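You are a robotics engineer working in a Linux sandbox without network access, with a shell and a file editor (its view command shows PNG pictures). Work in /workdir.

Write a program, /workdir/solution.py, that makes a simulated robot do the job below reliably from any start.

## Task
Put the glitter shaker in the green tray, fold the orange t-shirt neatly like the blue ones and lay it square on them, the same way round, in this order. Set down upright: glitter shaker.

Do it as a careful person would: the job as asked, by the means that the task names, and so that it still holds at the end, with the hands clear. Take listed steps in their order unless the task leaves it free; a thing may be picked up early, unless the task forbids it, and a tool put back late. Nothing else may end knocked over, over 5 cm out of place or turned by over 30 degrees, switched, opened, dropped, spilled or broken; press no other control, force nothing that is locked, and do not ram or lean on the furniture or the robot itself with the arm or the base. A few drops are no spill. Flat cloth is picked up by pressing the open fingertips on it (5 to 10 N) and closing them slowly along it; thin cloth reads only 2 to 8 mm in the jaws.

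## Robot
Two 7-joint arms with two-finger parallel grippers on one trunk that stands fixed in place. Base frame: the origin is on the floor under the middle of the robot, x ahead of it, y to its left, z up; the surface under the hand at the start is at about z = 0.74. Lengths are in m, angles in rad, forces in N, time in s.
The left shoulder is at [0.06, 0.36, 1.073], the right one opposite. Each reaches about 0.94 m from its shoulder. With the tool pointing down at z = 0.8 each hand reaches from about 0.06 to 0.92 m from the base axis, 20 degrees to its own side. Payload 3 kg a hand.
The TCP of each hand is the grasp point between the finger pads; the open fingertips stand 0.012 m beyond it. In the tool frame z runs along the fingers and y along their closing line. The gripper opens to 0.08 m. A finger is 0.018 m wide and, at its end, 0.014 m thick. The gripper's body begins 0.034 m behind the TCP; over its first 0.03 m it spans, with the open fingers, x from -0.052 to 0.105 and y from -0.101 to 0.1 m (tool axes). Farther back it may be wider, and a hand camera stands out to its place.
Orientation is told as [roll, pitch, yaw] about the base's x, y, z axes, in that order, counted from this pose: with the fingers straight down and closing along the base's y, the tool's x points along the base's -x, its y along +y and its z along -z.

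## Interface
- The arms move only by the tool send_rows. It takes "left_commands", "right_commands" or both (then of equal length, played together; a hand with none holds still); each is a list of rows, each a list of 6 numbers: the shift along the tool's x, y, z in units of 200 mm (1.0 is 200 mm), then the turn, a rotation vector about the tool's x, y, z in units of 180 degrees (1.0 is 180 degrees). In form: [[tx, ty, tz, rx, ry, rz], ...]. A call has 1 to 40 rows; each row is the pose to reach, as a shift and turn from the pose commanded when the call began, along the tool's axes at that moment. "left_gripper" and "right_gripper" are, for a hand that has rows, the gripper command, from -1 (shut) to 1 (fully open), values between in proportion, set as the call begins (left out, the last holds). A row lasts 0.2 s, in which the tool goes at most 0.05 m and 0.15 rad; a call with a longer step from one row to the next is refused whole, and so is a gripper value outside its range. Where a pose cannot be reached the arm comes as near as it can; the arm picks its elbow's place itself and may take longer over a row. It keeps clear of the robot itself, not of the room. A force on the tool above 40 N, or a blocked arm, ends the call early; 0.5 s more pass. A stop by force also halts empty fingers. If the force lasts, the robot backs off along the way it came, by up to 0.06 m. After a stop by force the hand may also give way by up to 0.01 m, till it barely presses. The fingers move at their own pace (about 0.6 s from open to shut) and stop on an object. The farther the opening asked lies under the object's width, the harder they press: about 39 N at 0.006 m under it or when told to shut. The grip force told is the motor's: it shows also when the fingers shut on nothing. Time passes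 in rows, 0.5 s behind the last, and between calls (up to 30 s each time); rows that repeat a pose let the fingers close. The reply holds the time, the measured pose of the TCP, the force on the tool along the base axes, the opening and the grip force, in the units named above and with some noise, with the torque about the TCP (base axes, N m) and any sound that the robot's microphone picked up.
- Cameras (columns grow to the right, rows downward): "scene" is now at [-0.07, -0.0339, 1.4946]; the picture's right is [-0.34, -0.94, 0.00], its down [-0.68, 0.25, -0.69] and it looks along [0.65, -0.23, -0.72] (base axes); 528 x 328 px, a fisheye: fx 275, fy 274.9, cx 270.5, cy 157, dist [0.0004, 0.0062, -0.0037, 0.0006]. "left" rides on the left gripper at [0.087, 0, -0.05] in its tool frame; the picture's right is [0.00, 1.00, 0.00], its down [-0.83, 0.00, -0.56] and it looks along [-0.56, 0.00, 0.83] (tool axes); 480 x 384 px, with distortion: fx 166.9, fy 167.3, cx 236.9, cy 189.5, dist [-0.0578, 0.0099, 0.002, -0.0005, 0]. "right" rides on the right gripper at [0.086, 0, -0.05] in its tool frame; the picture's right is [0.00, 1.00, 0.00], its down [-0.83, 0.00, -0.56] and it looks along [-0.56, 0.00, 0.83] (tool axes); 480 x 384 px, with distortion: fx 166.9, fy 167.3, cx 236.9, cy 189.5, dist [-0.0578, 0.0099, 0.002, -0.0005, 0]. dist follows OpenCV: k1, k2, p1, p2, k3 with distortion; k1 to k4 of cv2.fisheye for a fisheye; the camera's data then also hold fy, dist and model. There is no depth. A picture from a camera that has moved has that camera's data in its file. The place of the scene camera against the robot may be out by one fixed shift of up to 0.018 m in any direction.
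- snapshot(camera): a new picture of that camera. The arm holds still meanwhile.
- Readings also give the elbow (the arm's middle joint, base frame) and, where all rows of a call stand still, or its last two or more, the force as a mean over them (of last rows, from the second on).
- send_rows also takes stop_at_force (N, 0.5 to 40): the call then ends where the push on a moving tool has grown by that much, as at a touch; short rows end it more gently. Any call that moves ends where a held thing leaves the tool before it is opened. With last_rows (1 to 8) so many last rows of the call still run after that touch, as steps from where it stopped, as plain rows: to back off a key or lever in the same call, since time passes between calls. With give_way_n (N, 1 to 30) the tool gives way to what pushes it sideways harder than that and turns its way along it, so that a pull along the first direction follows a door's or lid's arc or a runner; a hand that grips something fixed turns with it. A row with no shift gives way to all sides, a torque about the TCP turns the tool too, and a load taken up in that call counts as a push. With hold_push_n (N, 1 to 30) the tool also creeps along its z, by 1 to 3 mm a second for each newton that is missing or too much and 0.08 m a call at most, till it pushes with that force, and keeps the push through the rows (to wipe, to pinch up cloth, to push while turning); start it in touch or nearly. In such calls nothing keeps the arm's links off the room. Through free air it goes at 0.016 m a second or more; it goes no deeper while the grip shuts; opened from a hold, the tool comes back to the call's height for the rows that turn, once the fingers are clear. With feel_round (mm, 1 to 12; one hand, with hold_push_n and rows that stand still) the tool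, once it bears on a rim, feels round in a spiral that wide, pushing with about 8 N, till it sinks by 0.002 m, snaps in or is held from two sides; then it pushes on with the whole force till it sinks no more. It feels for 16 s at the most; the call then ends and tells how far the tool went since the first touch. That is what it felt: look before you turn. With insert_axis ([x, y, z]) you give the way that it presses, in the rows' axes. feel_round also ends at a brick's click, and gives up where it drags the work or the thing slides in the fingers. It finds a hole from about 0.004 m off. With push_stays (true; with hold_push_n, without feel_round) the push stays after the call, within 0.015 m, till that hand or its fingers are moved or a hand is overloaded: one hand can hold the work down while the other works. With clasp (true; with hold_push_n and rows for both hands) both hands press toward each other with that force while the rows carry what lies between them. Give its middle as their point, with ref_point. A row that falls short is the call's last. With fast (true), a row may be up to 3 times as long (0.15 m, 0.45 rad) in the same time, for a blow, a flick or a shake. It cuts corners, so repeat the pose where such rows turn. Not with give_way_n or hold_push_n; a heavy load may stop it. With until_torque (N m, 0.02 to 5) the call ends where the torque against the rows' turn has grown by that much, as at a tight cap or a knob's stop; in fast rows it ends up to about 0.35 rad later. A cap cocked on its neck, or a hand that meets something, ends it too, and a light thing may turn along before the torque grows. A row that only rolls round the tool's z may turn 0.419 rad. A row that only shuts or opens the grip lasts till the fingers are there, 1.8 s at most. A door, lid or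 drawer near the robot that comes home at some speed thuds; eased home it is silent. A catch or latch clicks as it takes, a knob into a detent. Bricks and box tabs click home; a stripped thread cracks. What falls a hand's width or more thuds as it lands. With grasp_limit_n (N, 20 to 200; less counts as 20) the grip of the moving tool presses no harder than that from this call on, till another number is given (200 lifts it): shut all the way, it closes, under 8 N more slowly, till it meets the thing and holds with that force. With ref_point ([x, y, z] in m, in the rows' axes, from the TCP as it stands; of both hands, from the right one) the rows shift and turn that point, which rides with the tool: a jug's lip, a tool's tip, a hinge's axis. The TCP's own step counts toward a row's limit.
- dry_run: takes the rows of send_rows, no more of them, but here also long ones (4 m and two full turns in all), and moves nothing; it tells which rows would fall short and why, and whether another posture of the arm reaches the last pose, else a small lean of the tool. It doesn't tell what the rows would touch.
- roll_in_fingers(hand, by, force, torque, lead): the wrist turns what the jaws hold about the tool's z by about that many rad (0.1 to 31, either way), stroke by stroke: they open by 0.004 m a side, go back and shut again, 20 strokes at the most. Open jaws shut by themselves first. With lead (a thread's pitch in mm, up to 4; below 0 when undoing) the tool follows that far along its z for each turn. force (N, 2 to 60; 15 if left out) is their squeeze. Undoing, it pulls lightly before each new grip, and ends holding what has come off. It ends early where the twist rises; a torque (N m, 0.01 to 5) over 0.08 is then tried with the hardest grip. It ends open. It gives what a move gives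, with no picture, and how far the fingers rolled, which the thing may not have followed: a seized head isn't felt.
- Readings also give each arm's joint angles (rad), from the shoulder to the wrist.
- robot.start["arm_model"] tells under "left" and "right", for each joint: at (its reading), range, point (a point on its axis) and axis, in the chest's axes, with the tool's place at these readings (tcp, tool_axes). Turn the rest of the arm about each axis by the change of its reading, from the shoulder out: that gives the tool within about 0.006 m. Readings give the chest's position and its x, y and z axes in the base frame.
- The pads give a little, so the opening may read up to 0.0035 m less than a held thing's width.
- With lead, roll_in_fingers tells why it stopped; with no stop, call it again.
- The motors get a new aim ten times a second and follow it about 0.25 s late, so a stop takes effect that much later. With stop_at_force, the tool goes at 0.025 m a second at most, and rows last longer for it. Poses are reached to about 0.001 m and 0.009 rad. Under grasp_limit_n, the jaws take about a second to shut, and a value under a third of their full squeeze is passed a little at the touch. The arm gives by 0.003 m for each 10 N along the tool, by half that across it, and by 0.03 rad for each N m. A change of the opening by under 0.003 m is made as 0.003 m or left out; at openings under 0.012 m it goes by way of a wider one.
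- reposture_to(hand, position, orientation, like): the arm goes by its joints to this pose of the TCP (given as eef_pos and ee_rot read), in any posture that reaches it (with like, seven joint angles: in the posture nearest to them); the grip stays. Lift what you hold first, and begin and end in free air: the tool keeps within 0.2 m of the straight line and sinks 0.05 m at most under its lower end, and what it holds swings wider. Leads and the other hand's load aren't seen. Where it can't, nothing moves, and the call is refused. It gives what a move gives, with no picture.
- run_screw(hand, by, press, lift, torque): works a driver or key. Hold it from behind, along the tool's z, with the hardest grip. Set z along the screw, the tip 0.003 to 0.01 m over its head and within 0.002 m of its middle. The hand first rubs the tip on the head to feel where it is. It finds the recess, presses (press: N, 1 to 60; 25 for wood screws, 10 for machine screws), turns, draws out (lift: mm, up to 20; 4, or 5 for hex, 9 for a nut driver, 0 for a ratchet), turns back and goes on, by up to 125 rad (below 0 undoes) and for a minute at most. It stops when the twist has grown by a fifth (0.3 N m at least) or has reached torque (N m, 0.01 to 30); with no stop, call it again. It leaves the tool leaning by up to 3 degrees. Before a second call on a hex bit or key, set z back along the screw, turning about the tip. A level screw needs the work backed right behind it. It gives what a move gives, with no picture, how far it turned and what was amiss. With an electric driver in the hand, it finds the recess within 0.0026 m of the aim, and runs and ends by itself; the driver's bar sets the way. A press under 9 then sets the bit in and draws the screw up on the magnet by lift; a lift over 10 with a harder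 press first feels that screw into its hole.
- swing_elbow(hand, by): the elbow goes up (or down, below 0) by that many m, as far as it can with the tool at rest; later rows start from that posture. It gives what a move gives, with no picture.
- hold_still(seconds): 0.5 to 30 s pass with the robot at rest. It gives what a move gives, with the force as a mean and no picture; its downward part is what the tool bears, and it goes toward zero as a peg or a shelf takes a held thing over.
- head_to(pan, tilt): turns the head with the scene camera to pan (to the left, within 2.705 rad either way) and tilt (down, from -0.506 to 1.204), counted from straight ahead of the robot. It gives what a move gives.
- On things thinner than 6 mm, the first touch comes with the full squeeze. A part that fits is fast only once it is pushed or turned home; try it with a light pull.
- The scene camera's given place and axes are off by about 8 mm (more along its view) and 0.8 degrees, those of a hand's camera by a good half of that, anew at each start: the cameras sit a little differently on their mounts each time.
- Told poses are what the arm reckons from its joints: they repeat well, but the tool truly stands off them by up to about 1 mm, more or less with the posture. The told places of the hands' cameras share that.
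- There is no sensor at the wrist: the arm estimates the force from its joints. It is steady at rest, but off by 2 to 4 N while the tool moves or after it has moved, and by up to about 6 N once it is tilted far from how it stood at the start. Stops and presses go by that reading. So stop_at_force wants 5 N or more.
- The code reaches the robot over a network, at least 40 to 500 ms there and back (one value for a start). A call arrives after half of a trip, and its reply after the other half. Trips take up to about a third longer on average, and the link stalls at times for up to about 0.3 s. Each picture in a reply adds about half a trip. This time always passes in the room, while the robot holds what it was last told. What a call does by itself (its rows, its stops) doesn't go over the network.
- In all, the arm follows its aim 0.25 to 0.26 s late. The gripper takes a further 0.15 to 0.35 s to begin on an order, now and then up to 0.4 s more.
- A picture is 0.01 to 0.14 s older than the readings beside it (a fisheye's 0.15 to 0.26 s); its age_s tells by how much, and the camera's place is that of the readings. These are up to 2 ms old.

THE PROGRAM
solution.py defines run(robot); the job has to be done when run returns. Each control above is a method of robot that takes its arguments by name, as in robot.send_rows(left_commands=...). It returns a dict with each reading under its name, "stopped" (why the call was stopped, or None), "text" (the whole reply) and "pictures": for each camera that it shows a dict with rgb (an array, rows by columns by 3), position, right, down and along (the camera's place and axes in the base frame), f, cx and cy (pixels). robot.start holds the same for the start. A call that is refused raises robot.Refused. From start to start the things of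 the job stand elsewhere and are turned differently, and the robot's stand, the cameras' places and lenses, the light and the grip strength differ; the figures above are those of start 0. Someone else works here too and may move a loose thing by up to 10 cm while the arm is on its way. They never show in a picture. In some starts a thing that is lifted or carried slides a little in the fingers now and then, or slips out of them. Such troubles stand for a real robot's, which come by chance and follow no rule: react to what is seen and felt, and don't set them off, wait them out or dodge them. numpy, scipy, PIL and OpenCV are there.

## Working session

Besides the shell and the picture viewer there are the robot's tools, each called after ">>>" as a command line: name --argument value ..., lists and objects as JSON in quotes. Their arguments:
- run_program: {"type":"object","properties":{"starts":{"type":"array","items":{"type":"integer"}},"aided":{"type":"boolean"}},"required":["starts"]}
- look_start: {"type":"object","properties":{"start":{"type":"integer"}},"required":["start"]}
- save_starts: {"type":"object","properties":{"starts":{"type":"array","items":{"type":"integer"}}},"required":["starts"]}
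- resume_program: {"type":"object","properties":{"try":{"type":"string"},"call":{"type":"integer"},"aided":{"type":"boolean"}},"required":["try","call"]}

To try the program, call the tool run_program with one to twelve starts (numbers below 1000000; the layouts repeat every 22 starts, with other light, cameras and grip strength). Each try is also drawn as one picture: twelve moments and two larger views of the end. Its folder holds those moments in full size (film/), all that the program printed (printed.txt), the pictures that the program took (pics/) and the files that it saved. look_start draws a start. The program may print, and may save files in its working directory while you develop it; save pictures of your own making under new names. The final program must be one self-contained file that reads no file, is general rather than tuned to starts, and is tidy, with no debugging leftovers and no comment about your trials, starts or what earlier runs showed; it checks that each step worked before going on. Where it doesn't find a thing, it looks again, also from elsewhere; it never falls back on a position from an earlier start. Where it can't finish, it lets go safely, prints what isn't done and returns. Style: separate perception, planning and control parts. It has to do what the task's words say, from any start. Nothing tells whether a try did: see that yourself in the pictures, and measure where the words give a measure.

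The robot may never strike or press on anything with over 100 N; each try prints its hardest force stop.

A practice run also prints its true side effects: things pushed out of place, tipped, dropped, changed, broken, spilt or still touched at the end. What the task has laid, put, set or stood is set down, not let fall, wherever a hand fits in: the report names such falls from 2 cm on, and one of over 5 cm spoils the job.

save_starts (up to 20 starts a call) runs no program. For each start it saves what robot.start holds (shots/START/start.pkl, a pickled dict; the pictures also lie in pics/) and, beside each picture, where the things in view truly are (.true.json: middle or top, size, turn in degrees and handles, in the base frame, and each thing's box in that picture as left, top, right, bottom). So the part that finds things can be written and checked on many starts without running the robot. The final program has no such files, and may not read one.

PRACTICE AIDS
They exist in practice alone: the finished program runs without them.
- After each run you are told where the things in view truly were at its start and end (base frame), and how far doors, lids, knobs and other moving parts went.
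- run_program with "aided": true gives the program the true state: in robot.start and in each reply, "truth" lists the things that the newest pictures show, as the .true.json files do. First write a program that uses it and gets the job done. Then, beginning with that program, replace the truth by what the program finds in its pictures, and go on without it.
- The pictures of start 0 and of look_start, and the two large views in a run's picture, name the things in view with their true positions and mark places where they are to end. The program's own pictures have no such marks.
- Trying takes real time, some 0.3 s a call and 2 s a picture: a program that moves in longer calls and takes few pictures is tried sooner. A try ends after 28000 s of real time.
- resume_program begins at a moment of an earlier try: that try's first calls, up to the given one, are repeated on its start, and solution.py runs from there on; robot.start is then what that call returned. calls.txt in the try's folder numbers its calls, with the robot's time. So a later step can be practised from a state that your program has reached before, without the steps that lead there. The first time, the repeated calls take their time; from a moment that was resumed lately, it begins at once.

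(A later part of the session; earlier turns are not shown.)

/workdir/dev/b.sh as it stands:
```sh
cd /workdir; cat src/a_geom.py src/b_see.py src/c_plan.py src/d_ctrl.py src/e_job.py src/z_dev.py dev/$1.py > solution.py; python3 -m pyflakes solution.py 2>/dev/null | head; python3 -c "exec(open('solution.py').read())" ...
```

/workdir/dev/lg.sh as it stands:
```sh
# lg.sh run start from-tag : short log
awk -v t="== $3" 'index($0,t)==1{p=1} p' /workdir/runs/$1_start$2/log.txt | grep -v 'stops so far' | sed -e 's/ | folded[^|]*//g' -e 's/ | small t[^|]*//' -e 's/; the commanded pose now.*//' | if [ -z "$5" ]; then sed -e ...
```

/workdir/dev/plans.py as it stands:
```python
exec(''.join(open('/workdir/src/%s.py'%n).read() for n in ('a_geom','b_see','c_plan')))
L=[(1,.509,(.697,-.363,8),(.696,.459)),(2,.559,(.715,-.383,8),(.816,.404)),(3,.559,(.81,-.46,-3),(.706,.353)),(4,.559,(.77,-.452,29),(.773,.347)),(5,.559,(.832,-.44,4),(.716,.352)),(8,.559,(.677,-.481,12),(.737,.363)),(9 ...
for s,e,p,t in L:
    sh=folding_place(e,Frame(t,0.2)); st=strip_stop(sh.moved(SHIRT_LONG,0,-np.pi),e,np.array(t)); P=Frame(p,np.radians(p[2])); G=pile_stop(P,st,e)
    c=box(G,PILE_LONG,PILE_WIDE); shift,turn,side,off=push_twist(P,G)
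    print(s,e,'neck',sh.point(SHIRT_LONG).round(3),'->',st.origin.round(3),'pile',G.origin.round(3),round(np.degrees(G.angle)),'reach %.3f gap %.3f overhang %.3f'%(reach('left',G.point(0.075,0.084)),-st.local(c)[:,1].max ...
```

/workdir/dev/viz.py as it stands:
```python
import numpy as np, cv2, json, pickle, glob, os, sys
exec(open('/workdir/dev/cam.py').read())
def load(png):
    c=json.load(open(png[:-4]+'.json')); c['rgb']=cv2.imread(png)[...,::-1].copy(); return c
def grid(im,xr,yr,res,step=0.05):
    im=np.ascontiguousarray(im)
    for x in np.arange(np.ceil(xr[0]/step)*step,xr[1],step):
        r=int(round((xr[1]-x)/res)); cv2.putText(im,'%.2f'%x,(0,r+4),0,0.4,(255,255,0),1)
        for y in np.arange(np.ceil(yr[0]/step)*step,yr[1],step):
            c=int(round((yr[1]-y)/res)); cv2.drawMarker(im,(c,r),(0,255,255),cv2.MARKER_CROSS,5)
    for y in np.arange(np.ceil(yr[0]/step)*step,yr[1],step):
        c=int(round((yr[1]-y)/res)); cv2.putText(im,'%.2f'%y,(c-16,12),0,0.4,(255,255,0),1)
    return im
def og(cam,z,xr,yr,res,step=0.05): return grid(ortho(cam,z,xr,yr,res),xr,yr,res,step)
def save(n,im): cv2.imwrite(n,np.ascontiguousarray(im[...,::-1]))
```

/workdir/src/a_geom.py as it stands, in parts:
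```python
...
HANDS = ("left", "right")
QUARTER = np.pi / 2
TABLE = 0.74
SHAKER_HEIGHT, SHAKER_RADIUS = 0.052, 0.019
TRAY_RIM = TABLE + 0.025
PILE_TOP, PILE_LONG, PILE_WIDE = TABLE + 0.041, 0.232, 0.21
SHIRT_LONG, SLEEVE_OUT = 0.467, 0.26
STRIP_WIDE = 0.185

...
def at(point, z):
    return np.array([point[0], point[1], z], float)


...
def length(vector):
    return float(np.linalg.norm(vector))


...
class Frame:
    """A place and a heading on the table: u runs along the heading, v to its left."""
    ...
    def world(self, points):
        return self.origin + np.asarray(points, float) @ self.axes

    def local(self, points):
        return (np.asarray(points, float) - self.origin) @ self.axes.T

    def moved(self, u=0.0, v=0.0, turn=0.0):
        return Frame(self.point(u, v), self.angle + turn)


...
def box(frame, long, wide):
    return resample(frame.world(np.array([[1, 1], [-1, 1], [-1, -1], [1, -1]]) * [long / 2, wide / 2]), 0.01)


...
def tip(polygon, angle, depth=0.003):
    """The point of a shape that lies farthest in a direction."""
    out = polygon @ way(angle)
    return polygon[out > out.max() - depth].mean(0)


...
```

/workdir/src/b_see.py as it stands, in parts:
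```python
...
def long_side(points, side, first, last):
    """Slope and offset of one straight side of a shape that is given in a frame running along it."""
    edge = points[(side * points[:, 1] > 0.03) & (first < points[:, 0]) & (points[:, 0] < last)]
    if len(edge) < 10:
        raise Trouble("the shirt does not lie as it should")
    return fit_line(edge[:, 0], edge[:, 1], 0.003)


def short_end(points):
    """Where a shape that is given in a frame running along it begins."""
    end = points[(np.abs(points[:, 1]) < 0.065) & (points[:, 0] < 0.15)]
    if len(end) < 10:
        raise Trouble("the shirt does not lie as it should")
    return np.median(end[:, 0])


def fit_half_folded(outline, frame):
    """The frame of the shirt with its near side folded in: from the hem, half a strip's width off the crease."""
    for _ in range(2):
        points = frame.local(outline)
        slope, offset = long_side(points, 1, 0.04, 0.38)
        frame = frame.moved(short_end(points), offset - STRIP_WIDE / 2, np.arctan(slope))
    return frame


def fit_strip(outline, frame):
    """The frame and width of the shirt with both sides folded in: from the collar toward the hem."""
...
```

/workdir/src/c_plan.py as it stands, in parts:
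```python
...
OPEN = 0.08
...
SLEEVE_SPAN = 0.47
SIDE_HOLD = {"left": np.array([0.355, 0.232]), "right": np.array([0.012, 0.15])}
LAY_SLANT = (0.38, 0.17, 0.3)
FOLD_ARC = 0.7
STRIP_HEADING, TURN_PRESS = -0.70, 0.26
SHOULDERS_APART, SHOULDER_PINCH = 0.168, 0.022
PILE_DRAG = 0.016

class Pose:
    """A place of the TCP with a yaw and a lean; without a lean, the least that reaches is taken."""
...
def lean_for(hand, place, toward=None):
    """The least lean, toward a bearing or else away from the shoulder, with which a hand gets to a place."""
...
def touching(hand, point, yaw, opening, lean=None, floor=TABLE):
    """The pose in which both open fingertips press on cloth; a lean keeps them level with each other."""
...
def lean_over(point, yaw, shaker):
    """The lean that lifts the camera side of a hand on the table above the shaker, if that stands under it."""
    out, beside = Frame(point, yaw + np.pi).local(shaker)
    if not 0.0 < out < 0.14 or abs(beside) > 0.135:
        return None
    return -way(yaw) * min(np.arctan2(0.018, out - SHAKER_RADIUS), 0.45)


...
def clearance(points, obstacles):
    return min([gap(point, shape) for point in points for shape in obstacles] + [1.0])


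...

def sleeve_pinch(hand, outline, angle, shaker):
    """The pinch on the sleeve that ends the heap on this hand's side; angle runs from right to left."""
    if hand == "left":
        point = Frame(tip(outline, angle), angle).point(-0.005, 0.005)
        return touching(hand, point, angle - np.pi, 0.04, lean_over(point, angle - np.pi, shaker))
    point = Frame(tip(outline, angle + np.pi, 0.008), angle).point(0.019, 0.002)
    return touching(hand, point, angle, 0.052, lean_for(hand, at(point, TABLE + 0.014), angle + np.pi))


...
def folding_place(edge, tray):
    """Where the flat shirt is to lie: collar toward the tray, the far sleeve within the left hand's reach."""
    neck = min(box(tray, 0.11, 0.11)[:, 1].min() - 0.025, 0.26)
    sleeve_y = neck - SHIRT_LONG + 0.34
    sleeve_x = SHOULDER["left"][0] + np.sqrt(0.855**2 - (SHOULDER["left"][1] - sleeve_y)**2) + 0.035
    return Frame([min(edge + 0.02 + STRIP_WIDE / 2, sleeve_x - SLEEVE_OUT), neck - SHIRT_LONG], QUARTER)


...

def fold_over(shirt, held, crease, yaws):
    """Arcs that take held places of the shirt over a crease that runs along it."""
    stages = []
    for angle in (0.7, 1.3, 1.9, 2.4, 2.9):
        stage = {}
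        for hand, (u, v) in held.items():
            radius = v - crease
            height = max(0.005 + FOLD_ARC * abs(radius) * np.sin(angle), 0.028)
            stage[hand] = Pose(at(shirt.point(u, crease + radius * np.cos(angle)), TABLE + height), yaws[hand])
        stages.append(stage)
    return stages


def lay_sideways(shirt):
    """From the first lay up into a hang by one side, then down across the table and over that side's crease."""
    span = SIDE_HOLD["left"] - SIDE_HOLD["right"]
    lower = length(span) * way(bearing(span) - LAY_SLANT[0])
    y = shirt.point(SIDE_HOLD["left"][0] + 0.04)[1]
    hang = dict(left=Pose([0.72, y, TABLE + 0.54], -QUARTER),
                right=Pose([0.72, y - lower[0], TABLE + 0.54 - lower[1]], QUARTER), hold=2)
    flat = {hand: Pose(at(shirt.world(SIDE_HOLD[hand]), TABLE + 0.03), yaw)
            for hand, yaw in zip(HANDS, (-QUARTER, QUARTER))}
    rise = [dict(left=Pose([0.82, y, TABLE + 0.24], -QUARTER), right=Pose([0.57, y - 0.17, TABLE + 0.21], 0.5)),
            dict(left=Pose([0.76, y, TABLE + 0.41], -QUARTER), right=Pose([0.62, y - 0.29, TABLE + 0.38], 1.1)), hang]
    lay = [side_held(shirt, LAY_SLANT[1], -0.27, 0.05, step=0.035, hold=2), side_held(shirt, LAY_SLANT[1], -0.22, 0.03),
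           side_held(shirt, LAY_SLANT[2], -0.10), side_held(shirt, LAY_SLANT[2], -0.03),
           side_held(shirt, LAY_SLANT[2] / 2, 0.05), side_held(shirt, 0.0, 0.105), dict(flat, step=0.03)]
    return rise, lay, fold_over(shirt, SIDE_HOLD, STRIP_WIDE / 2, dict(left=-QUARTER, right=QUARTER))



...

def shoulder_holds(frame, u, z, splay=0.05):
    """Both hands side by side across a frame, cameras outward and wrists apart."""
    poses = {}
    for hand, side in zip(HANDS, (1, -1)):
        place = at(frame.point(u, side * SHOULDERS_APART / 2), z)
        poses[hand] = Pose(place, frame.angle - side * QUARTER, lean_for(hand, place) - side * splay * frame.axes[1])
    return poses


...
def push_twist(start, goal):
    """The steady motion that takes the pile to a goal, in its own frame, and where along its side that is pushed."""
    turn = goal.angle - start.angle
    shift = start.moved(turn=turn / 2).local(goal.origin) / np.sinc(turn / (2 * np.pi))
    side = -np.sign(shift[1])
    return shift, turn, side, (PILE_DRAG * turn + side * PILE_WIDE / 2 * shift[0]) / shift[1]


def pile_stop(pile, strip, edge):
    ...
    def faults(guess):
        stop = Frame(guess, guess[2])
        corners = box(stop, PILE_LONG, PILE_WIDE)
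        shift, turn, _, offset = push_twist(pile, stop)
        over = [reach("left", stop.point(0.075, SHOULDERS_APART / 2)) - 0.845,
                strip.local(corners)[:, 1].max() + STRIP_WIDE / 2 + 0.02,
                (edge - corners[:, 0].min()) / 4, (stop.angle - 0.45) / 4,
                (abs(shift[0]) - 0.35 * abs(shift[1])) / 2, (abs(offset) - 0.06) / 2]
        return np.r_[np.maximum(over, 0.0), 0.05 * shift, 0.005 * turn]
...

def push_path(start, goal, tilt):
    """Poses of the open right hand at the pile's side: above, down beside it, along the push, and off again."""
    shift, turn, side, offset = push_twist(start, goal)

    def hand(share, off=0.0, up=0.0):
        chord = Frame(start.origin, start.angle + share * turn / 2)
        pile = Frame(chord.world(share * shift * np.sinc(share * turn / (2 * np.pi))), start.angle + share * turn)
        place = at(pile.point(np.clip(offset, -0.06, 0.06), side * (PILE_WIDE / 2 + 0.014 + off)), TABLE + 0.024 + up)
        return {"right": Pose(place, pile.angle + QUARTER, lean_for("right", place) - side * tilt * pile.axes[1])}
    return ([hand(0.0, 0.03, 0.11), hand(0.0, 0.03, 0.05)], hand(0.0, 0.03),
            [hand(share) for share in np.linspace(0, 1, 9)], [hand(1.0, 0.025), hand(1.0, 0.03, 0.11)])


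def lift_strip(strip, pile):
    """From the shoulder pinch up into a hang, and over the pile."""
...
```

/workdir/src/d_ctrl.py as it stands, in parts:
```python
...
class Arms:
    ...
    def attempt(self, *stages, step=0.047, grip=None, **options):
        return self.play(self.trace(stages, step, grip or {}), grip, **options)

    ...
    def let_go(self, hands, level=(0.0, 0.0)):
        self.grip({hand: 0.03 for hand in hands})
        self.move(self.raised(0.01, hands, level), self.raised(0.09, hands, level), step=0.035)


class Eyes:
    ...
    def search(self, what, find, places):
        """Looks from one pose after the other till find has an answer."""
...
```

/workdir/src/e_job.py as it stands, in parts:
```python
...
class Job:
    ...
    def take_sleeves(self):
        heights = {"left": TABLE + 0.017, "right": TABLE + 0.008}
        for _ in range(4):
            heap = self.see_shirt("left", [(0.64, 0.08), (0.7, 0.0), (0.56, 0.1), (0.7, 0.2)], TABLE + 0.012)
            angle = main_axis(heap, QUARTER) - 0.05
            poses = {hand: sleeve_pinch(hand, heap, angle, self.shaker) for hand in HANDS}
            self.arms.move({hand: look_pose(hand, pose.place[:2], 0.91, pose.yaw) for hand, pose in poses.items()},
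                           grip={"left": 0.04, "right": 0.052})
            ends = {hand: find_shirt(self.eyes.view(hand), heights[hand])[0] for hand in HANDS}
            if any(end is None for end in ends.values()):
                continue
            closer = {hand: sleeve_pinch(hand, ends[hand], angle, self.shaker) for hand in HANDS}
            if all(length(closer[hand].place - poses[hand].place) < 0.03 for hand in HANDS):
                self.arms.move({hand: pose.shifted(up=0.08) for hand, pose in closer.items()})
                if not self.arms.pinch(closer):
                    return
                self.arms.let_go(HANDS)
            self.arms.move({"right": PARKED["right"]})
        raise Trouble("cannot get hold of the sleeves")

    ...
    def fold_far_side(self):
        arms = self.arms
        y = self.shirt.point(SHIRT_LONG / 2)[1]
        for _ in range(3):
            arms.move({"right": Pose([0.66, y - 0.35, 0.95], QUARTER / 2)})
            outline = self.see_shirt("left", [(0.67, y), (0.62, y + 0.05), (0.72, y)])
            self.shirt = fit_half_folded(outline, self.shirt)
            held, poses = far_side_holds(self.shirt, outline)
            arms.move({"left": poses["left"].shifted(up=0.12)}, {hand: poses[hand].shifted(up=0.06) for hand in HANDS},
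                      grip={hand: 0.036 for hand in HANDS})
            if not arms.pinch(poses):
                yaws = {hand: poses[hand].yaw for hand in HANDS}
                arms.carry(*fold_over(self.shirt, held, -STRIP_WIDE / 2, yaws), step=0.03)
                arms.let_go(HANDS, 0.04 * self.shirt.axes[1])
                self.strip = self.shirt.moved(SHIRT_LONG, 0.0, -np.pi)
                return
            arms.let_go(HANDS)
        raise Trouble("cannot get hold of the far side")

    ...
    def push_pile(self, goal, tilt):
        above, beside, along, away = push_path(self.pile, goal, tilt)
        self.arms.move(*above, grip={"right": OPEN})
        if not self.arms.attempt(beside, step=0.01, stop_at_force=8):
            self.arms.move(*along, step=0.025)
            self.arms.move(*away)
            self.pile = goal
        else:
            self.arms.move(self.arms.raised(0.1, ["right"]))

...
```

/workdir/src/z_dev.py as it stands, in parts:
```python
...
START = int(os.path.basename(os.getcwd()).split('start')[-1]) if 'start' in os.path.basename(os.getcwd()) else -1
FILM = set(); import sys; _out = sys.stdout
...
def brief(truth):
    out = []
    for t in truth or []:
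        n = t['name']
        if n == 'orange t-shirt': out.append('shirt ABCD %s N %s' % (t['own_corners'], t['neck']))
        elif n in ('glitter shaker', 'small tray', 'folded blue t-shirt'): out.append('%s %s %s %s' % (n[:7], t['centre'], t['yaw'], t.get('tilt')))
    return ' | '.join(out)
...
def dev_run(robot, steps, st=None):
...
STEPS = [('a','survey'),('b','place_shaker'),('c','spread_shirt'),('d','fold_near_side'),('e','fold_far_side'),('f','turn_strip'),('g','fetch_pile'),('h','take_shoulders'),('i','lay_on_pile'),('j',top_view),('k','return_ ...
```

```bash
cd /workdir; cat > dev/ed.py <<'EOF'
def sub(path, old, new, n=1):
    path='/workdir/src/'+path+'.py'; s=open(path).read(); assert s.count(old)>=1, (path, old); open(path,'w').write(s.replace(old,new) if n==0 else s.replace(old,new,n))
def redef(path, name, new):
    """replace a whole top-level function or method"""
    import re
    path='/workdir/src/'+path+'.py'; s=open(path).read()
    m=re.search(r'^( *)def %s\(.*?\n(?=\n*(?:\1(?:def |class |@|[A-Za-z#])| {0,3}[A-Za-z#])|\n*\Z)'%name, s, re.S|re.M)
    assert m, name
    open(path,'w').write(s[:m.start()]+(new.strip('\n')+'\n' if new.strip() else '')+(s[m.end():] if new.strip() else s[m.end():].lstrip('\n')))
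EOF
python3 - <<'EOF'
exec(open('/workdir/dev/ed.py').read())
sub('a_geom','STRIP_WIDE = 0.185','STRIP_WIDE = 0.195')
sub('a_geom','TRAY_RIM = TABLE + 0.025','TRAY_RIM, TRAY_WIDE = TABLE + 0.025, 0.11')
sub('c_plan','box(tray, 0.11, 0.11)','box(tray, TRAY_WIDE, TRAY_WIDE)')
sub('c_plan','np.array([0.012, 0.15])','np.array([0.012, 0.163])')
sub('c_plan','SHOULDERS_APART, SHOULDER_PINCH = 0.168, 0.022','SHOULDERS_APART, SHOULDER_PINCH = 0.155, 0.022')
sub('c_plan','splay=0.05','splay=0.2')
sub('c_plan','LAY_SLANT = (0.38, 0.17, 0.3)','LAY_SLANT = (0.8, 0.2, 0.3)\nFOLD_SHORT = {"left": 0.022, "right": 0.0}')
redef('c_plan','sleeve_pinch','''
def sleeve_pinch(hand, outline, angle, tray, shaker):
    """The pinch on the sleeve that ends the heap on this hand's side; angle runs from right to left."""
    if hand == "right":
        point = Frame(tip(outline, angle + np.pi, 0.008), angle).point(0.019, 0.002)
        return touching(hand, point, angle, 0.052, lean_for(hand, at(point, TABLE + 0.014), angle + np.pi))
    end = Frame(tip(outline, angle), angle)
    for depth in np.arange(0.005, 0.04, 0.002):
        if clearance([end.point(-depth, v) for v in (-0.029, 0.005, 0.039)], [box(tray, TRAY_WIDE, TRAY_WIDE)]) > 0.014:
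            break
    point = end.point(-depth, 0.005)
    return touching(hand, point, angle - np.pi, 0.04, lean_over(point, angle - np.pi, shaker))
''')
redef('c_plan','fold_over','''
def fold_over(shirt, held, crease, yaws):
    """Arcs that take held places of the shirt over a crease that runs along it."""
    stages = []
    for angle in (0.7, 1.3, 1.9, 2.4, 2.9):
        stage = {}
        for hand, (u, v) in held.items():
            radius = v - crease - np.sign(crease) * FOLD_SHORT[hand] / 2
            height = max(0.005 + FOLD_ARC * abs(radius) * np.sin(angle), 0.028)
            stage[hand] = Pose(at(shirt.point(u, v - radius + radius * np.cos(angle)), TABLE + height), yaws[hand])
        stages.append(stage)
    return stages
''')
sub('c_plan','''    hang = dict(left=Pose([0.72, y, TABLE + 0.54], -QUARTER),
                right=Pose([0.72, y - lower[0], TABLE + 0.54 - lower[1]], QUARTER), hold=2)''','''    hang = dict(left=Pose([0.72, y, TABLE + 0.49], -QUARTER),
                right=Pose([0.72, y - lower[0], TABLE + 0.49 - lower[1]], QUARTER), hold=6)''')
redef('c_plan','push_path','''
def push_path(start, goal, tilt):
    """Poses of the open right hand at the pile's side: above, down beside it, along the push, and off again."""
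    shift, turn, side, offset = push_twist(start, goal)

    def hand(share, off=0.0, up=0.0):
        chord = Frame(start.origin, start.angle + share * turn / 2)
        pile = Frame(chord.world(share * shift * np.sinc(share * turn / (2 * np.pi))), start.angle + share * turn)
        point = pile.point(np.clip(offset, -0.06, 0.06), side * (PILE_WIDE / 2 + 0.014 + off))
        lean = lean_for("right", at(point, TABLE + 0.026)) - side * tilt * pile.axes[1]
        return {"right": touching("right", point, pile.angle + QUARTER, PUSH_OPENING, lean, TABLE + 0.006 + up)}
    return ([hand(0.0, 0.03, 0.11), hand(0.0, 0.03, 0.05)], hand(0.0, 0.03),
            [hand(share) for share in np.linspace(0, 1, 9)], [hand(1.0, 0.025), hand(1.0, 0.03, 0.11)])
''')
sub('c_plan','PILE_DRAG = 0.016','PILE_DRAG, PUSH_OPENING = 0.016, 0.06')
sub('c_plan','SHOULDERS_APART / 2)) - 0.845','SHOULDERS_APART / 2)) - 0.865')
sub('c_plan','(stop.angle - 0.45) / 4','(stop.angle - 0.3) / 4')
sub('e_job','grip={"right": OPEN})\n        if not self.arms.attempt(beside','grip={"right": PUSH_OPENING})\n        if not self.arms.attempt(beside')
sub('e_job','sleeve_pinch(hand, heap, angle, self.shaker)','sleeve_pinch(hand, heap, angle, self.tray, self.shaker)')
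sub('e_job','sleeve_pinch(hand, ends[hand], angle, self.shaker)','sleeve_pinch(hand, ends[hand], angle, self.tray, self.shaker)')
sub('e_job','arms.let_go(HANDS, 0.04 * self.shirt.axes[1])','arms.let_go(HANDS)')
redef('b_see','fit_half_folded','''
def fit_half_folded(outline, frame):
    """The frame of the shirt with its near side folded in: from the hem, half a strip's width off the crease."""
    for _ in range(2):
        points = frame.local(outline)
        slope = long_side(points, -1, 0.03, 0.23)[0]
        crease = long_side(points, 1, 0.03, 0.42) @ [0.22, 1.0]
        frame = frame.moved(short_end(points), crease - 0.22 * slope - STRIP_WIDE / 2, np.arctan(slope))
    return frame
''')
EOF
python3 - <<'EOF'
exec(''.join(open('/workdir/src/%s.py'%n).read() for n in ('a_geom','b_see','c_plan')))
print([(r,round(length(lean_for('left',np.array([0.06+r,0.36,0.816]))),2)) for r in (0.8,0.82,0.84,0.86,0.87,0.88,0.89)])
EOF
python3 dev/plans.py | cut -c1-140
cat > dev/t1.py <<'EOF'
def run(robot):
    global LAY_SLANT
    LAY_SLANT=([0.6,0.85,1.1][START%3],0.2,0.3)
    FILM.update('di')
    dev_run(robot, STEPS)
EOF
bash dev/b.sh t1
```

```text
[(0.8, 0.04), (0.82, 0.15), (0.84, 0.27), (0.86, 0.41), (0.87, 0.49), (0.88, 0.58), (0.89, 0.73)]
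1 0.509 neck [0.626 0.26 ] -> [0.587 0.24 ] pile [ 0.668 -0.3  ] 17 reach 0.860 gap 0.109 overhang -0.019 [-0.01  0.07] off 0.060
2 0.559 neck [0.659 0.26 ] -> [0.637 0.14 ] pile [ 0.694 -0.268] 17 reach 0.860 gap 0.024 overhang 0.005 [0.   0.12] off 0.018
3 0.559 neck [0.659 0.26 ] -> [0.637 0.135] pile [ 0.699 -0.266] 18 reach 0.862 gap 0.015 overhang 0.001 [-0.09  0.21] off 0.071
4 0.559 neck [0.659 0.257] -> [0.637 0.142] pile [ 0.693 -0.27 ] 17 reach 0.860 gap 0.028 overhang 0.006 [0.  0.2] off -0.017
5 0.559 neck [0.659 0.26 ] -> [0.637 0.14 ] pile [ 0.704 -0.262] 18 reach 0.862 gap 0.013 overhang -0.003 [-0.09  0.2 ] off 0.068
8 0.559 neck [0.659 0.26 ] -> [0.637 0.14 ] pile [ 0.688 -0.276] 17 reach 0.860 gap 0.033 overhang 0.011 [0.06 0.2 ] off -0.026
9 0.559 neck [0.633 0.179] -> [0.637 0.039] pile [ 0.65  -0.324] 17 reach 0.862 gap 0.018 overhang 0.049 [-0.02  0.25] off -0.001
9 0.509 neck [0.626 0.179] -> [0.587 0.084] pile [ 0.644 -0.327] 17 reach 0.860 gap 0.026 overhang 0.005 [-0.03  0.25] off 0.002
10 0.509 neck [0.626 0.193] -> [0.587 0.078] pile [ 0.648 -0.325] 18 reach 0.861 gap 0.017 overhang 0.001 [-0.07  0.19] off 0.067
10 0.559 neck [0.638 0.193] -> [0.637 0.138] pile [ 0.69  -0.274] 17 reach 0.861 gap 0.029 overhang 0.009 [-0.03  0.23] off 0.032
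13 0.559 neck [0.657 0.252] -> [0.637 0.142] pile [ 0.69  -0.274] 17 reach 0.861 gap 0.033 overhang 0.009 [-0.05  0.23] off 0.057
17 0.559 neck [0.659 0.26 ] -> [0.637 0.14 ] pile [ 0.7   -0.262] 17 reach 0.861 gap 0.015 overhang -0.001 [-0.05  0.17] off 0.086
18 0.559 neck [0.649 0.225] -> [0.637 0.13 ] pile [ 0.689 -0.275] 17 reach 0.860 gap 0.025 overhang 0.010 [0.02 0.19] off 0.021
19 0.559 neck [0.659 0.258] -> [0.637 0.138] pile [ 0.698 -0.265] 17 reach 0.861 gap 0.018 overhang 0.002 [-0.05  0.21] off 0.078
21 0.559 neck [0.62  0.147] -> [0.637 0.117] pile [ 0.686 -0.279] 17 reach 0.861 gap 0.020 overhang 0.013 [-0.07  0.21] off 0.059
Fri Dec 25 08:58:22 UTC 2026
```

>>> run_program --starts '[0,1,2,4,5,9,3,7]' --aided true

```text
start 0: the program ran to its end; ended at 220 s after 110 calls; force stops 1, the hardest at 40 N; side effects: hs pile was pushed out of place; picture: runs/043_start0/film.png
truly, at the start (base frame, m): glitter shaker middle [0.706, -0.282, 0.766], turned 119.0 degrees; green tray top [0.74, 0.353, 0.744], turned -93.0 degrees; orange t-shirt middle [0.704, 0.06, 0.75], its own corners (two of the hem, then the upper outer ends) [[0.644, 0.157, 0.767], [0.622, 0.117, 0.742], [0.71, 0.245, 0.758], [0.664, -0.209, 0.741]], the middle of its top edge [0.67, -0.019, 0.772], 42% lying open; small tray middle [0.74, 0.353, 0.752], turned -93.0 degrees
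truly, at the end (base frame, m): glitter shaker middle [0.738, 0.352, 0.77], turned 167.0 degrees; green tray top [0.74, 0.353, 0.744], turned -93.0 degrees; orange t-shirt middle [0.674, -0.344, 0.798], its own corners (two of the hem, then the upper outer ends) [[0.671, -0.343, 0.79], [0.695, -0.385, 0.795], [0.746, -0.386, 0.782], [0.777, -0.249, 0.784]], the middle of its top edge [0.69, -0.312, 0.816], 24% lying open; folded blue t-shirt middle [0.673, -0.34, 0.771], turned -77.0 degrees; folded blue t-shirt middle [0.686, -0.334, 0.75], turned -79.0 degrees; small tray middle [0.74, 0.353, 0.752], turned -93.0 degrees
FAIL k Trouble('a move ended early: stopped in row 5 (right hand): the force on the tool passed its limit at 40 N (the readings are from after the stop); the co

start 1: the program ran to its end; ended at 215 s after 103 calls; force stops 0; side effects: none; picture: runs/043_start1/film.png
truly, at the start (base frame, m): glitter shaker middle [0.626, -0.147, 0.766], turned 40.0 degrees; green tray top [0.696, 0.459, 0.744], turned -90.0 degrees; orange t-shirt middle [0.681, 0.139, 0.75], its own corners (two of the hem, then the upper outer ends) [[0.613, 0.23, 0.767], [0.594, 0.188, 0.742], [0.671, 0.324, 0.757], [0.665, -0.133, 0.741]], the middle of its top edge [0.654, 0.058, 0.772], 42% lying open; folded blue t-shirt middle [0.697, -0.363, 0.771], turned -82.0 degrees; folded blue t-shirt middle [0.711, -0.364, 0.75], turned -85.0 degrees; small tray middle [0.696, 0.459, 0.752], turned -90.0 degrees
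truly, at the end (base frame, m): glitter shaker middle [0.691, 0.456, 0.77], turned 11.0 degrees; green tray top [0.696, 0.459, 0.744], turned -90.0 degrees; orange t-shirt middle [0.685, -0.355, 0.798], its own corners (two of the hem, then the upper outer ends) [[0.773, -0.382, 0.8], [0.741, -0.401, 0.783], [0.624, -0.372, 0.789], [0.721, -0.274, 0.793]], the middle of its top edge [0.732, -0.36, 0.827], 24% lying open; folded blue t-shirt middle [0.689, -0.357, 0.771], turned -88.0 degrees; folded blue t-shirt middle [0.702, -0.355, 0.75], turned -89.0 degrees; small tray middle [0.696, 0.459, 0.752], turned -90.0 degrees; glue bottle middle [1.01, -0.55, 0.827], turned -75.0 degrees
DONE

start 2: the program ran to its end; ended at 206 s after 100 calls; force stops 1, the hardest at 40 N; side effects: none; picture: runs/043_start2/film.png
truly, at the start (base frame, m): glitter shaker middle [0.601, -0.095, 0.766], turned 126.0 degrees; green tray top [0.816, 0.404, 0.744], turned -93.0 degrees; orange t-shirt middle [0.703, 0.163, 0.75], its own corners (two of the hem, then the upper outer ends) [[0.64, 0.257, 0.767], [0.619, 0.216, 0.742], [0.704, 0.347, 0.758], [0.672, -0.108, 0.741]], the middle of its top edge [0.672, 0.083, 0.772], 42% lying open; folded blue t-shirt middle [0.715, -0.383, 0.771], turned -82.0 degrees; small tray middle [0.816, 0.404, 0.752], turned -93.0 degrees; folded blue t-shirt middle [0.728, -0.383, 0.75], turned -84.0 degrees
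truly, at the end (base frame, m): glitter shaker middle [0.807, 0.404, 0.77], turned 126.0 degrees; green tray top [0.816, 0.404, 0.744], turned -93.0 degrees; orange t-shirt middle [0.73, -0.376, 0.794], its own corners (two of the hem, then the upper outer ends) [[0.702, -0.356, 0.79], [0.716, -0.433, 0.788], [0.816, -0.345, 0.793], [0.854, -0.322, 0.741]], the middle of its top edge [0.774, -0.348, 0.802], 27% lying open; folded blue t-shirt middle [0.721, -0.371, 0.75], turned -87.0 degrees; folded blue t-shirt middle [0.707, -0.375, 0.771], turned -86.0 degrees; small tray middle [0.816, 0.404, 0.752], turned -93.0 degrees; glue bottle middle [1.01, -0.55, 0.827], turned -75.0 degrees
FAIL k Trouble('a move ended early: stopped in row 10 (right hand): the force on the tool passed its limit at 40 N (the readings are from after the stop); the c

start 4: the program ran to its end; ended at 188 s after 95 calls; force stops 0; side effects: hs pile was pushed out of place; hs tee is still touched; picture: runs/043_start4/film.png
truly, at the start (base frame, m): glitter shaker middle [0.614, -0.151, 0.766], turned -164.0 degrees; green tray top [0.773, 0.347, 0.744], turned -77.0 degrees; orange t-shirt middle [0.79, 0.103, 0.75], its own corners (two of the hem, then the upper outer ends) [[0.739, 0.204, 0.767], [0.713, 0.166, 0.742], [0.813, 0.286, 0.758], [0.728, -0.162, 0.741]], the middle of its top edge [0.75, 0.027, 0.772], 42% lying open; folded blue t-shirt middle [0.77, -0.452, 0.771], turned -61.0 degrees; small tray middle [0.773, 0.347, 0.752], turned -77.0 degrees; folded blue t-shirt middle [0.782, -0.453, 0.75], turned -64.0 degrees
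truly, at the end (base frame, m): glitter shaker middle [0.769, 0.344, 0.77], turned -165.0 degrees; green tray top [0.773, 0.347, 0.744], turned -77.0 degrees; orange t-shirt middle [0.727, -0.27, 1.063], its own corners (two of the hem, then the upper outer ends) [[0.741, -0.261, 0.833], [0.759, -0.287, 0.794], [0.743, -0.268, 1.165], [0.73, -0.193, 1.131]], the middle of its top edge [0.703, -0.294, 1.244], 7% lying open
FAIL i Trouble('a move ended early: out of reach')

start 5: the program ran to its end; ended at 86 s after 51 calls; force stops 0; side effects: hs tee is still touched; picture: runs/043_start5/film.png
truly, at the start (base frame, m): glitter shaker middle [0.62, -0.21, 0.766], turned -159.0 degrees; green tray top [0.716, 0.352, 0.744], turned -115.0 degrees; orange t-shirt middle [0.713, 0.041, 0.75], its own corners (two of the hem, then the upper outer ends) [[0.647, 0.133, 0.767], [0.627, 0.091, 0.742], [0.706, 0.226, 0.758], [0.694, -0.231, 0.741]], the middle of its top edge [0.686, -0.04, 0.772], 42% lying open; small tray middle [0.716, 0.352, 0.752], turned -115.0 degrees; folded blue t-shirt middle [0.832, -0.44, 0.771], turned -86.0 degrees; folded blue t-shirt middle [0.844, -0.445, 0.75], turned -89.0 degrees
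truly, at the end (base frame, m): glitter shaker middle [0.713, 0.354, 0.77], turned -144.0 degrees; green tray top [0.716, 0.352, 0.744], turned -115.0 degrees; orange t-shirt middle [0.921, 0.069, 1.056], its own corners (two of the hem, then the upper outer ends) [[0.989, -0.128, 0.958], [0.952, -0.107, 1.271], [0.88, 0.237, 1.268], [0.921, 0.108, 0.765]], the middle of its top edge [0.922, 0.248, 1.014], 13% lying open
FAIL d Trouble('a move ended early: out of reach')

start 9: the program ran to its end; ended at 201 s after 109 calls; force stops 0; side effects: hs pile was pushed out of place; hs tee is still touched; picture: runs/043_start9/film.png
truly, at the start (base frame, m): glitter shaker middle [0.795, -0.336, 0.766], turned 140.0 degrees; green tray top [0.691, 0.269, 0.744], turned -60.0 degrees; orange t-shirt middle [0.772, -0.007, 0.75], its own corners (two of the hem, then the upper outer ends) [[0.705, 0.084, 0.767], [0.686, 0.043, 0.742], [0.764, 0.178, 0.758], [0.754, -0.279, 0.741]], the middle of its top edge [0.745, -0.088, 0.772], 42% lying open; small tray middle [0.691, 0.269, 0.752], turned -60.0 degrees; folded blue t-shirt middle [0.768, -0.55, 0.771], turned -63.0 degrees
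truly, at the end (base frame, m): glitter shaker middle [0.688, 0.273, 0.77], turned 154.0 degrees; green tray top [0.692, 0.269, 0.744], turned -60.0 degrees; orange t-shirt middle [0.724, -0.309, 1.086], its own corners (two of the hem, then the upper outer ends) [[0.75, -0.309, 0.864], [0.786, -0.334, 0.864], [0.688, -0.293, 1.203], [0.665, -0.236, 1.212]], the middle of its top edge [0.698, -0.273, 1.148], 10% lying open; folded blue t-shirt middle [0.661, -0.324, 0.771], turned -65.0 degrees
FAIL i Trouble('a move ended early: out of reach')

start 3: the program ran to its end; ended at 157 s after 94 calls; force stops 1, the hardest at 40 N; side effects: hs pile was pushed out of place; hs pile is still touched; picture: runs/043_start3/film.png
truly, at the start (base frame, m): glitter shaker middle [0.651, -0.239, 0.766], turned -115.0 degrees; green tray top [0.706, 0.353, 0.744], turned -100.0 degrees; orange t-shirt middle [0.744, 0.058, 0.75], its own corners (two of the hem, then the upper outer ends) [[0.685, 0.155, 0.767], [0.662, 0.115, 0.742], [0.752, 0.243, 0.758], [0.703, -0.211, 0.741]], the middle of its top edge [0.71, -0.021, 0.772], 42% lying open; small tray middle [0.706, 0.353, 0.752], turned -100.0 degrees; folded blue t-shirt middle [0.81, -0.46, 0.771], turned -93.0 degrees
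truly, at the end (base frame, m): glitter shaker middle [0.703, 0.352, 0.77], turned -127.0 degrees; green tray top [0.706, 0.353, 0.744], turned -100.0 degrees; orange t-shirt middle [0.751, 0.046, 0.749], its own corners (two of the hem, then the upper outer ends) [[0.962, -0.081, 0.771], [0.931, -0.102, 0.758], [0.664, 0.125, 0.76], [0.677, 0.143, 0.778]], the middle of its top edge [0.587, 0.181, 0.742], 45% lying open; folded blue t-shirt middle [0.753, -0.27, 0.75], turned -79.0 degrees; folded blue t-shirt middle [0.735, -0.267, 0.771], turned -75.0 degrees; small tray middle [0.706, 0.353, 0.752], turned -100.0 degrees; glue bottle middle [1.01, -0.65, 0.827], turned -75.0 degrees
FAIL g Trouble('a move ended early: stopped in row 3 (right hand): the force on the tool passed its limit at 40 N (the readings are from after the stop); the co

start 7: the program ran to its end; ended at 283 s after 119 calls; force stops 1, the hardest at 40 N; side effects: hs pile was pushed out of place; hs tee is still touched; picture: runs/043_start7/film.png
truly, at the start (base frame, m): glitter shaker middle [0.628, -0.2, 0.766], turned -127.0 degrees; green tray top [0.749, 0.37, 0.744], turned -69.0 degrees; orange t-shirt middle [0.815, 0.041, 0.75], its own corners (two of the hem, then the upper outer ends) [[0.745, 0.131, 0.767], [0.727, 0.089, 0.742], [0.802, 0.226, 0.758], [0.804, -0.231, 0.741]], the middle of its top edge [0.79, -0.041, 0.772], 42% lying open; small tray middle [0.749, 0.37, 0.752], turned -69.0 degrees; folded blue t-shirt middle [0.714, -0.446, 0.771], turned -91.0 degrees; folded blue t-shirt middle [0.724, -0.455, 0.75], turned -94.0 degrees
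truly, at the end (base frame, m): glitter shaker middle [0.749, 0.367, 0.77], turned -125.0 degrees; green tray top [0.749, 0.37, 0.744], turned -69.0 degrees; orange t-shirt middle [0.682, -0.325, 0.799], its own corners (two of the hem, then the upper outer ends) [[0.788, -0.299, 0.801], [0.773, -0.371, 0.783], [0.667, -0.307, 0.8], [0.718, -0.349, 0.789]], the middle of its top edge [0.737, -0.334, 0.832], 23% lying open; folded blue t-shirt middle [0.699, -0.328, 0.75], turned -82.0 degrees; folded blue t-shirt middle [0.686, -0.334, 0.771], turned -81.0 degrees; small tray middle [0.749, 0.37, 0.752], turned -69.0 degrees
FAIL k Trouble('a move ended early: stopped in row 6 (right hand): the force on the tool passed its limit at 40 N (the readings are from after the stop); the co
```

```bash
cd /workdir; for s in 0 3 9 1 4 7 2 5; do echo "-- $s"; W=300 bash dev/lg.sh 043 $s d 100 t | grep -E 'PIC d[01]' | sed -e 's/glitter[^|]*| //' -e 's/| fol.*//' -e 's/shirt ABCD//' | cut -c1-150;  grep -E '^(strip|pile|FAIL)' runs/043_start$s/log.txt | sed -E 's/([0-9]\.[0-9]{3})[0-9]+/\1/g' | cut -c1-130 | head -5; done; python3 dev/multi.py 043 0,3,9,1,4,7,2,5 e0l,f0l 0.746 0.48 0.94 -0.35 0.31 0.0018 4
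```

```text
-- 0
  50 PIC d0s  [[0.713, -0.185, 1.031], [0.723, -0.143, 1.352], [0.719, 0.19, 1.235], [0.76, -0.085, 0.807]] N [0.769, 0.115, 0.984]
  52 PIC d1s  [[0.927, -0.163, 0.862], [0.882, -0.12, 1.18], [0.804, 0.234, 1.198], [0.9, 0.143, 0.742]] N [0.849, 0.124, 0.947]
strip [0.601 0.185] -88.109 0.183
strip [0.589 0.172] -38.002 0.188
pile [ 0.716 -0.493] -2.422 goal [ 0.645 -0.325] 17.221 is [ 0.664 -0.321] 19.412
strip [0.589 0.170] -37.670 0.189
FAIL k Trouble('a move ended early: stopped in row 5 (right hand): the force on the tool passed its limit at 40 N (the readings ar
-- 3
  57 PIC d0s  [[0.79, -0.141, 1.041], [0.723, -0.144, 1.352], [0.719, 0.191, 1.233], [0.734, -0.091, 0.807]] N [0.757, 0.126, 0.978]
  59 PIC d1s  [[0.929, -0.187, 0.871], [0.881, -0.122, 1.18], [0.805, 0.234, 1.196], [0.895, 0.127, 0.744]] N [0.868, 0.238, 0.942]
strip [0.622 0.238] -94.935 0.166
strip [0.585 0.177] -39.083 0.167
FAIL g Trouble('a move ended early: stopped in row 3 (right hand): the force on the tool passed its limit at 40 N (the readings ar
-- 9
  57 PIC d0s  [[0.774, -0.238, 1.036], [0.723, -0.238, 1.351], [0.719, 0.1, 1.232], [0.754, -0.183, 0.806]] N [0.764, 0.027, 0.984]
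  59 PIC d1s  [[0.909, -0.284, 0.867], [0.883, -0.215, 1.18], [0.806, 0.143, 1.195], [0.901, 0.043, 0.741]] N [0.855, 0.032, 0.948]
strip [0.616 0.077] -87.467 0.178
strip [0.635 0.041] -40.959 0.193
pile [ 0.766 -0.550] 26.957 goal [ 0.648 -0.326] 17.336 is [ 0.659 -0.325] 24.251
strip [0.635 0.040] -40.971 0.193
FAIL i Trouble('a move ended early: out of reach')
-- 1
  41 PIC d0s  [[0.669, -0.096, 1.115], [0.729, -0.099, 1.428], [0.719, 0.188, 1.232], [0.762, -0.174, 0.895]] N [0.742, 0.081, 0.991]
  43 PIC d1s  [[0.922, -0.118, 0.859], [0.882, -0.121, 1.18], [0.804, 0.231, 1.196], [0.893, 0.133, 0.742]] N [0.851, 0.243, 0.946]
strip [0.618 0.227] -92.780 0.172
strip [0.579 0.225] -39.500 0.173
pile [ 0.696 -0.366] 6.212 goal [ 0.669 -0.297] 17.193 is [ 0.679 -0.292] 18.198
strip [0.578 0.225] -39.399 0.173
-- 4
  46 PIC d0s  [[0.76, -0.061, 1.112], [0.726, -0.103, 1.428], [0.718, 0.199, 1.23], [0.722, -0.145, 0.887]] N [0.747, 0.1, 1.0]
  48 PIC d1s  [[0.917, -0.186, 0.864], [0.882, -0.126, 1.181], [0.804, 0.242, 1.193], [0.882, 0.141, 0.741]] N [0.854, 0.248, 0.957]
strip [0.616 0.241] -92.589 0.167
strip [0.589 0.238] -40.942 0.168
pile [ 0.768 -0.452] 29.188 goal [ 0.649 -0.321] 17.237 is [ 0.682 -0.310] 24.239
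strip [0.589 0.238] -40.937 0.168
FAIL i Trouble('a move ended early: out of reach')
-- 7
  61 PIC d0s  [[0.771, -0.118, 1.115], [0.727, -0.1, 1.427], [0.719, 0.191, 1.237], [0.749, -0.131, 0.889]] N [0.73, 0.084, 0.987]
  63 PIC d1s  [[0.928, -0.19, 0.871], [0.884, -0.122, 1.18], [0.806, 0.234, 1.2], [0.905, 0.13, 0.742]] N [0.836, 0.259, 0.937]
strip [0.627 0.237] -94.362 0.178
strip [0.587 0.229] -39.900 0.179
pile [ 0.715 -0.448] -2.081 goal [ 0.661 -0.306] 17.205 is [ 0.679 -0.302] 18.775
strip [0.587 0.230] -39.977 0.179
FAIL k Trouble('a move ended early: stopped in row 6 (right hand): the force on the tool passed its limit at 40 N (the readings ar
-- 2
  40 PIC d0s  [[0.671, -0.011, 1.182], [0.731, -0.035, 1.491], [0.72, 0.192, 1.23], [0.71, -0.09, 0.961]] N [0.714, 0.05, 1.029]
  42 PIC d1s  [[0.921, -0.146, 0.861], [0.882, -0.121, 1.181], [0.805, 0.235, 1.193], [0.89, 0.14, 0.741]] N [0.842, 0.128, 0.951]
strip [0.601 0.185] -90.725 0.177
strip [0.585 0.171] -36.497 0.185
pile [ 0.714 -0.385] 7.171 goal [ 0.668 -0.299] 17.200 is [ 0.685 -0.291] 18.763
strip [0.589 0.167] -36.161 0.186
FAIL k Trouble('a move ended early: stopped in row 10 (right hand): the force on the tool passed its limit at 40 N (the readings a
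-- 5
  49 PIC d0s  [[0.695, -0.007, 1.179], [0.735, -0.037, 1.491], [0.719, 0.184, 1.238], [0.745, -0.091, 0.957]] N [0.718, 0.029, 1.029]
  51 PIC d1s  [[0.962, -0.154, 0.96], [0.952, -0.107, 1.271], [0.88, 0.237, 1.268], [0.937, 0.112, 0.765]] N [0.928, 0.25, 1.015]
FAIL d Trouble('a move ended early: out of reach')
```

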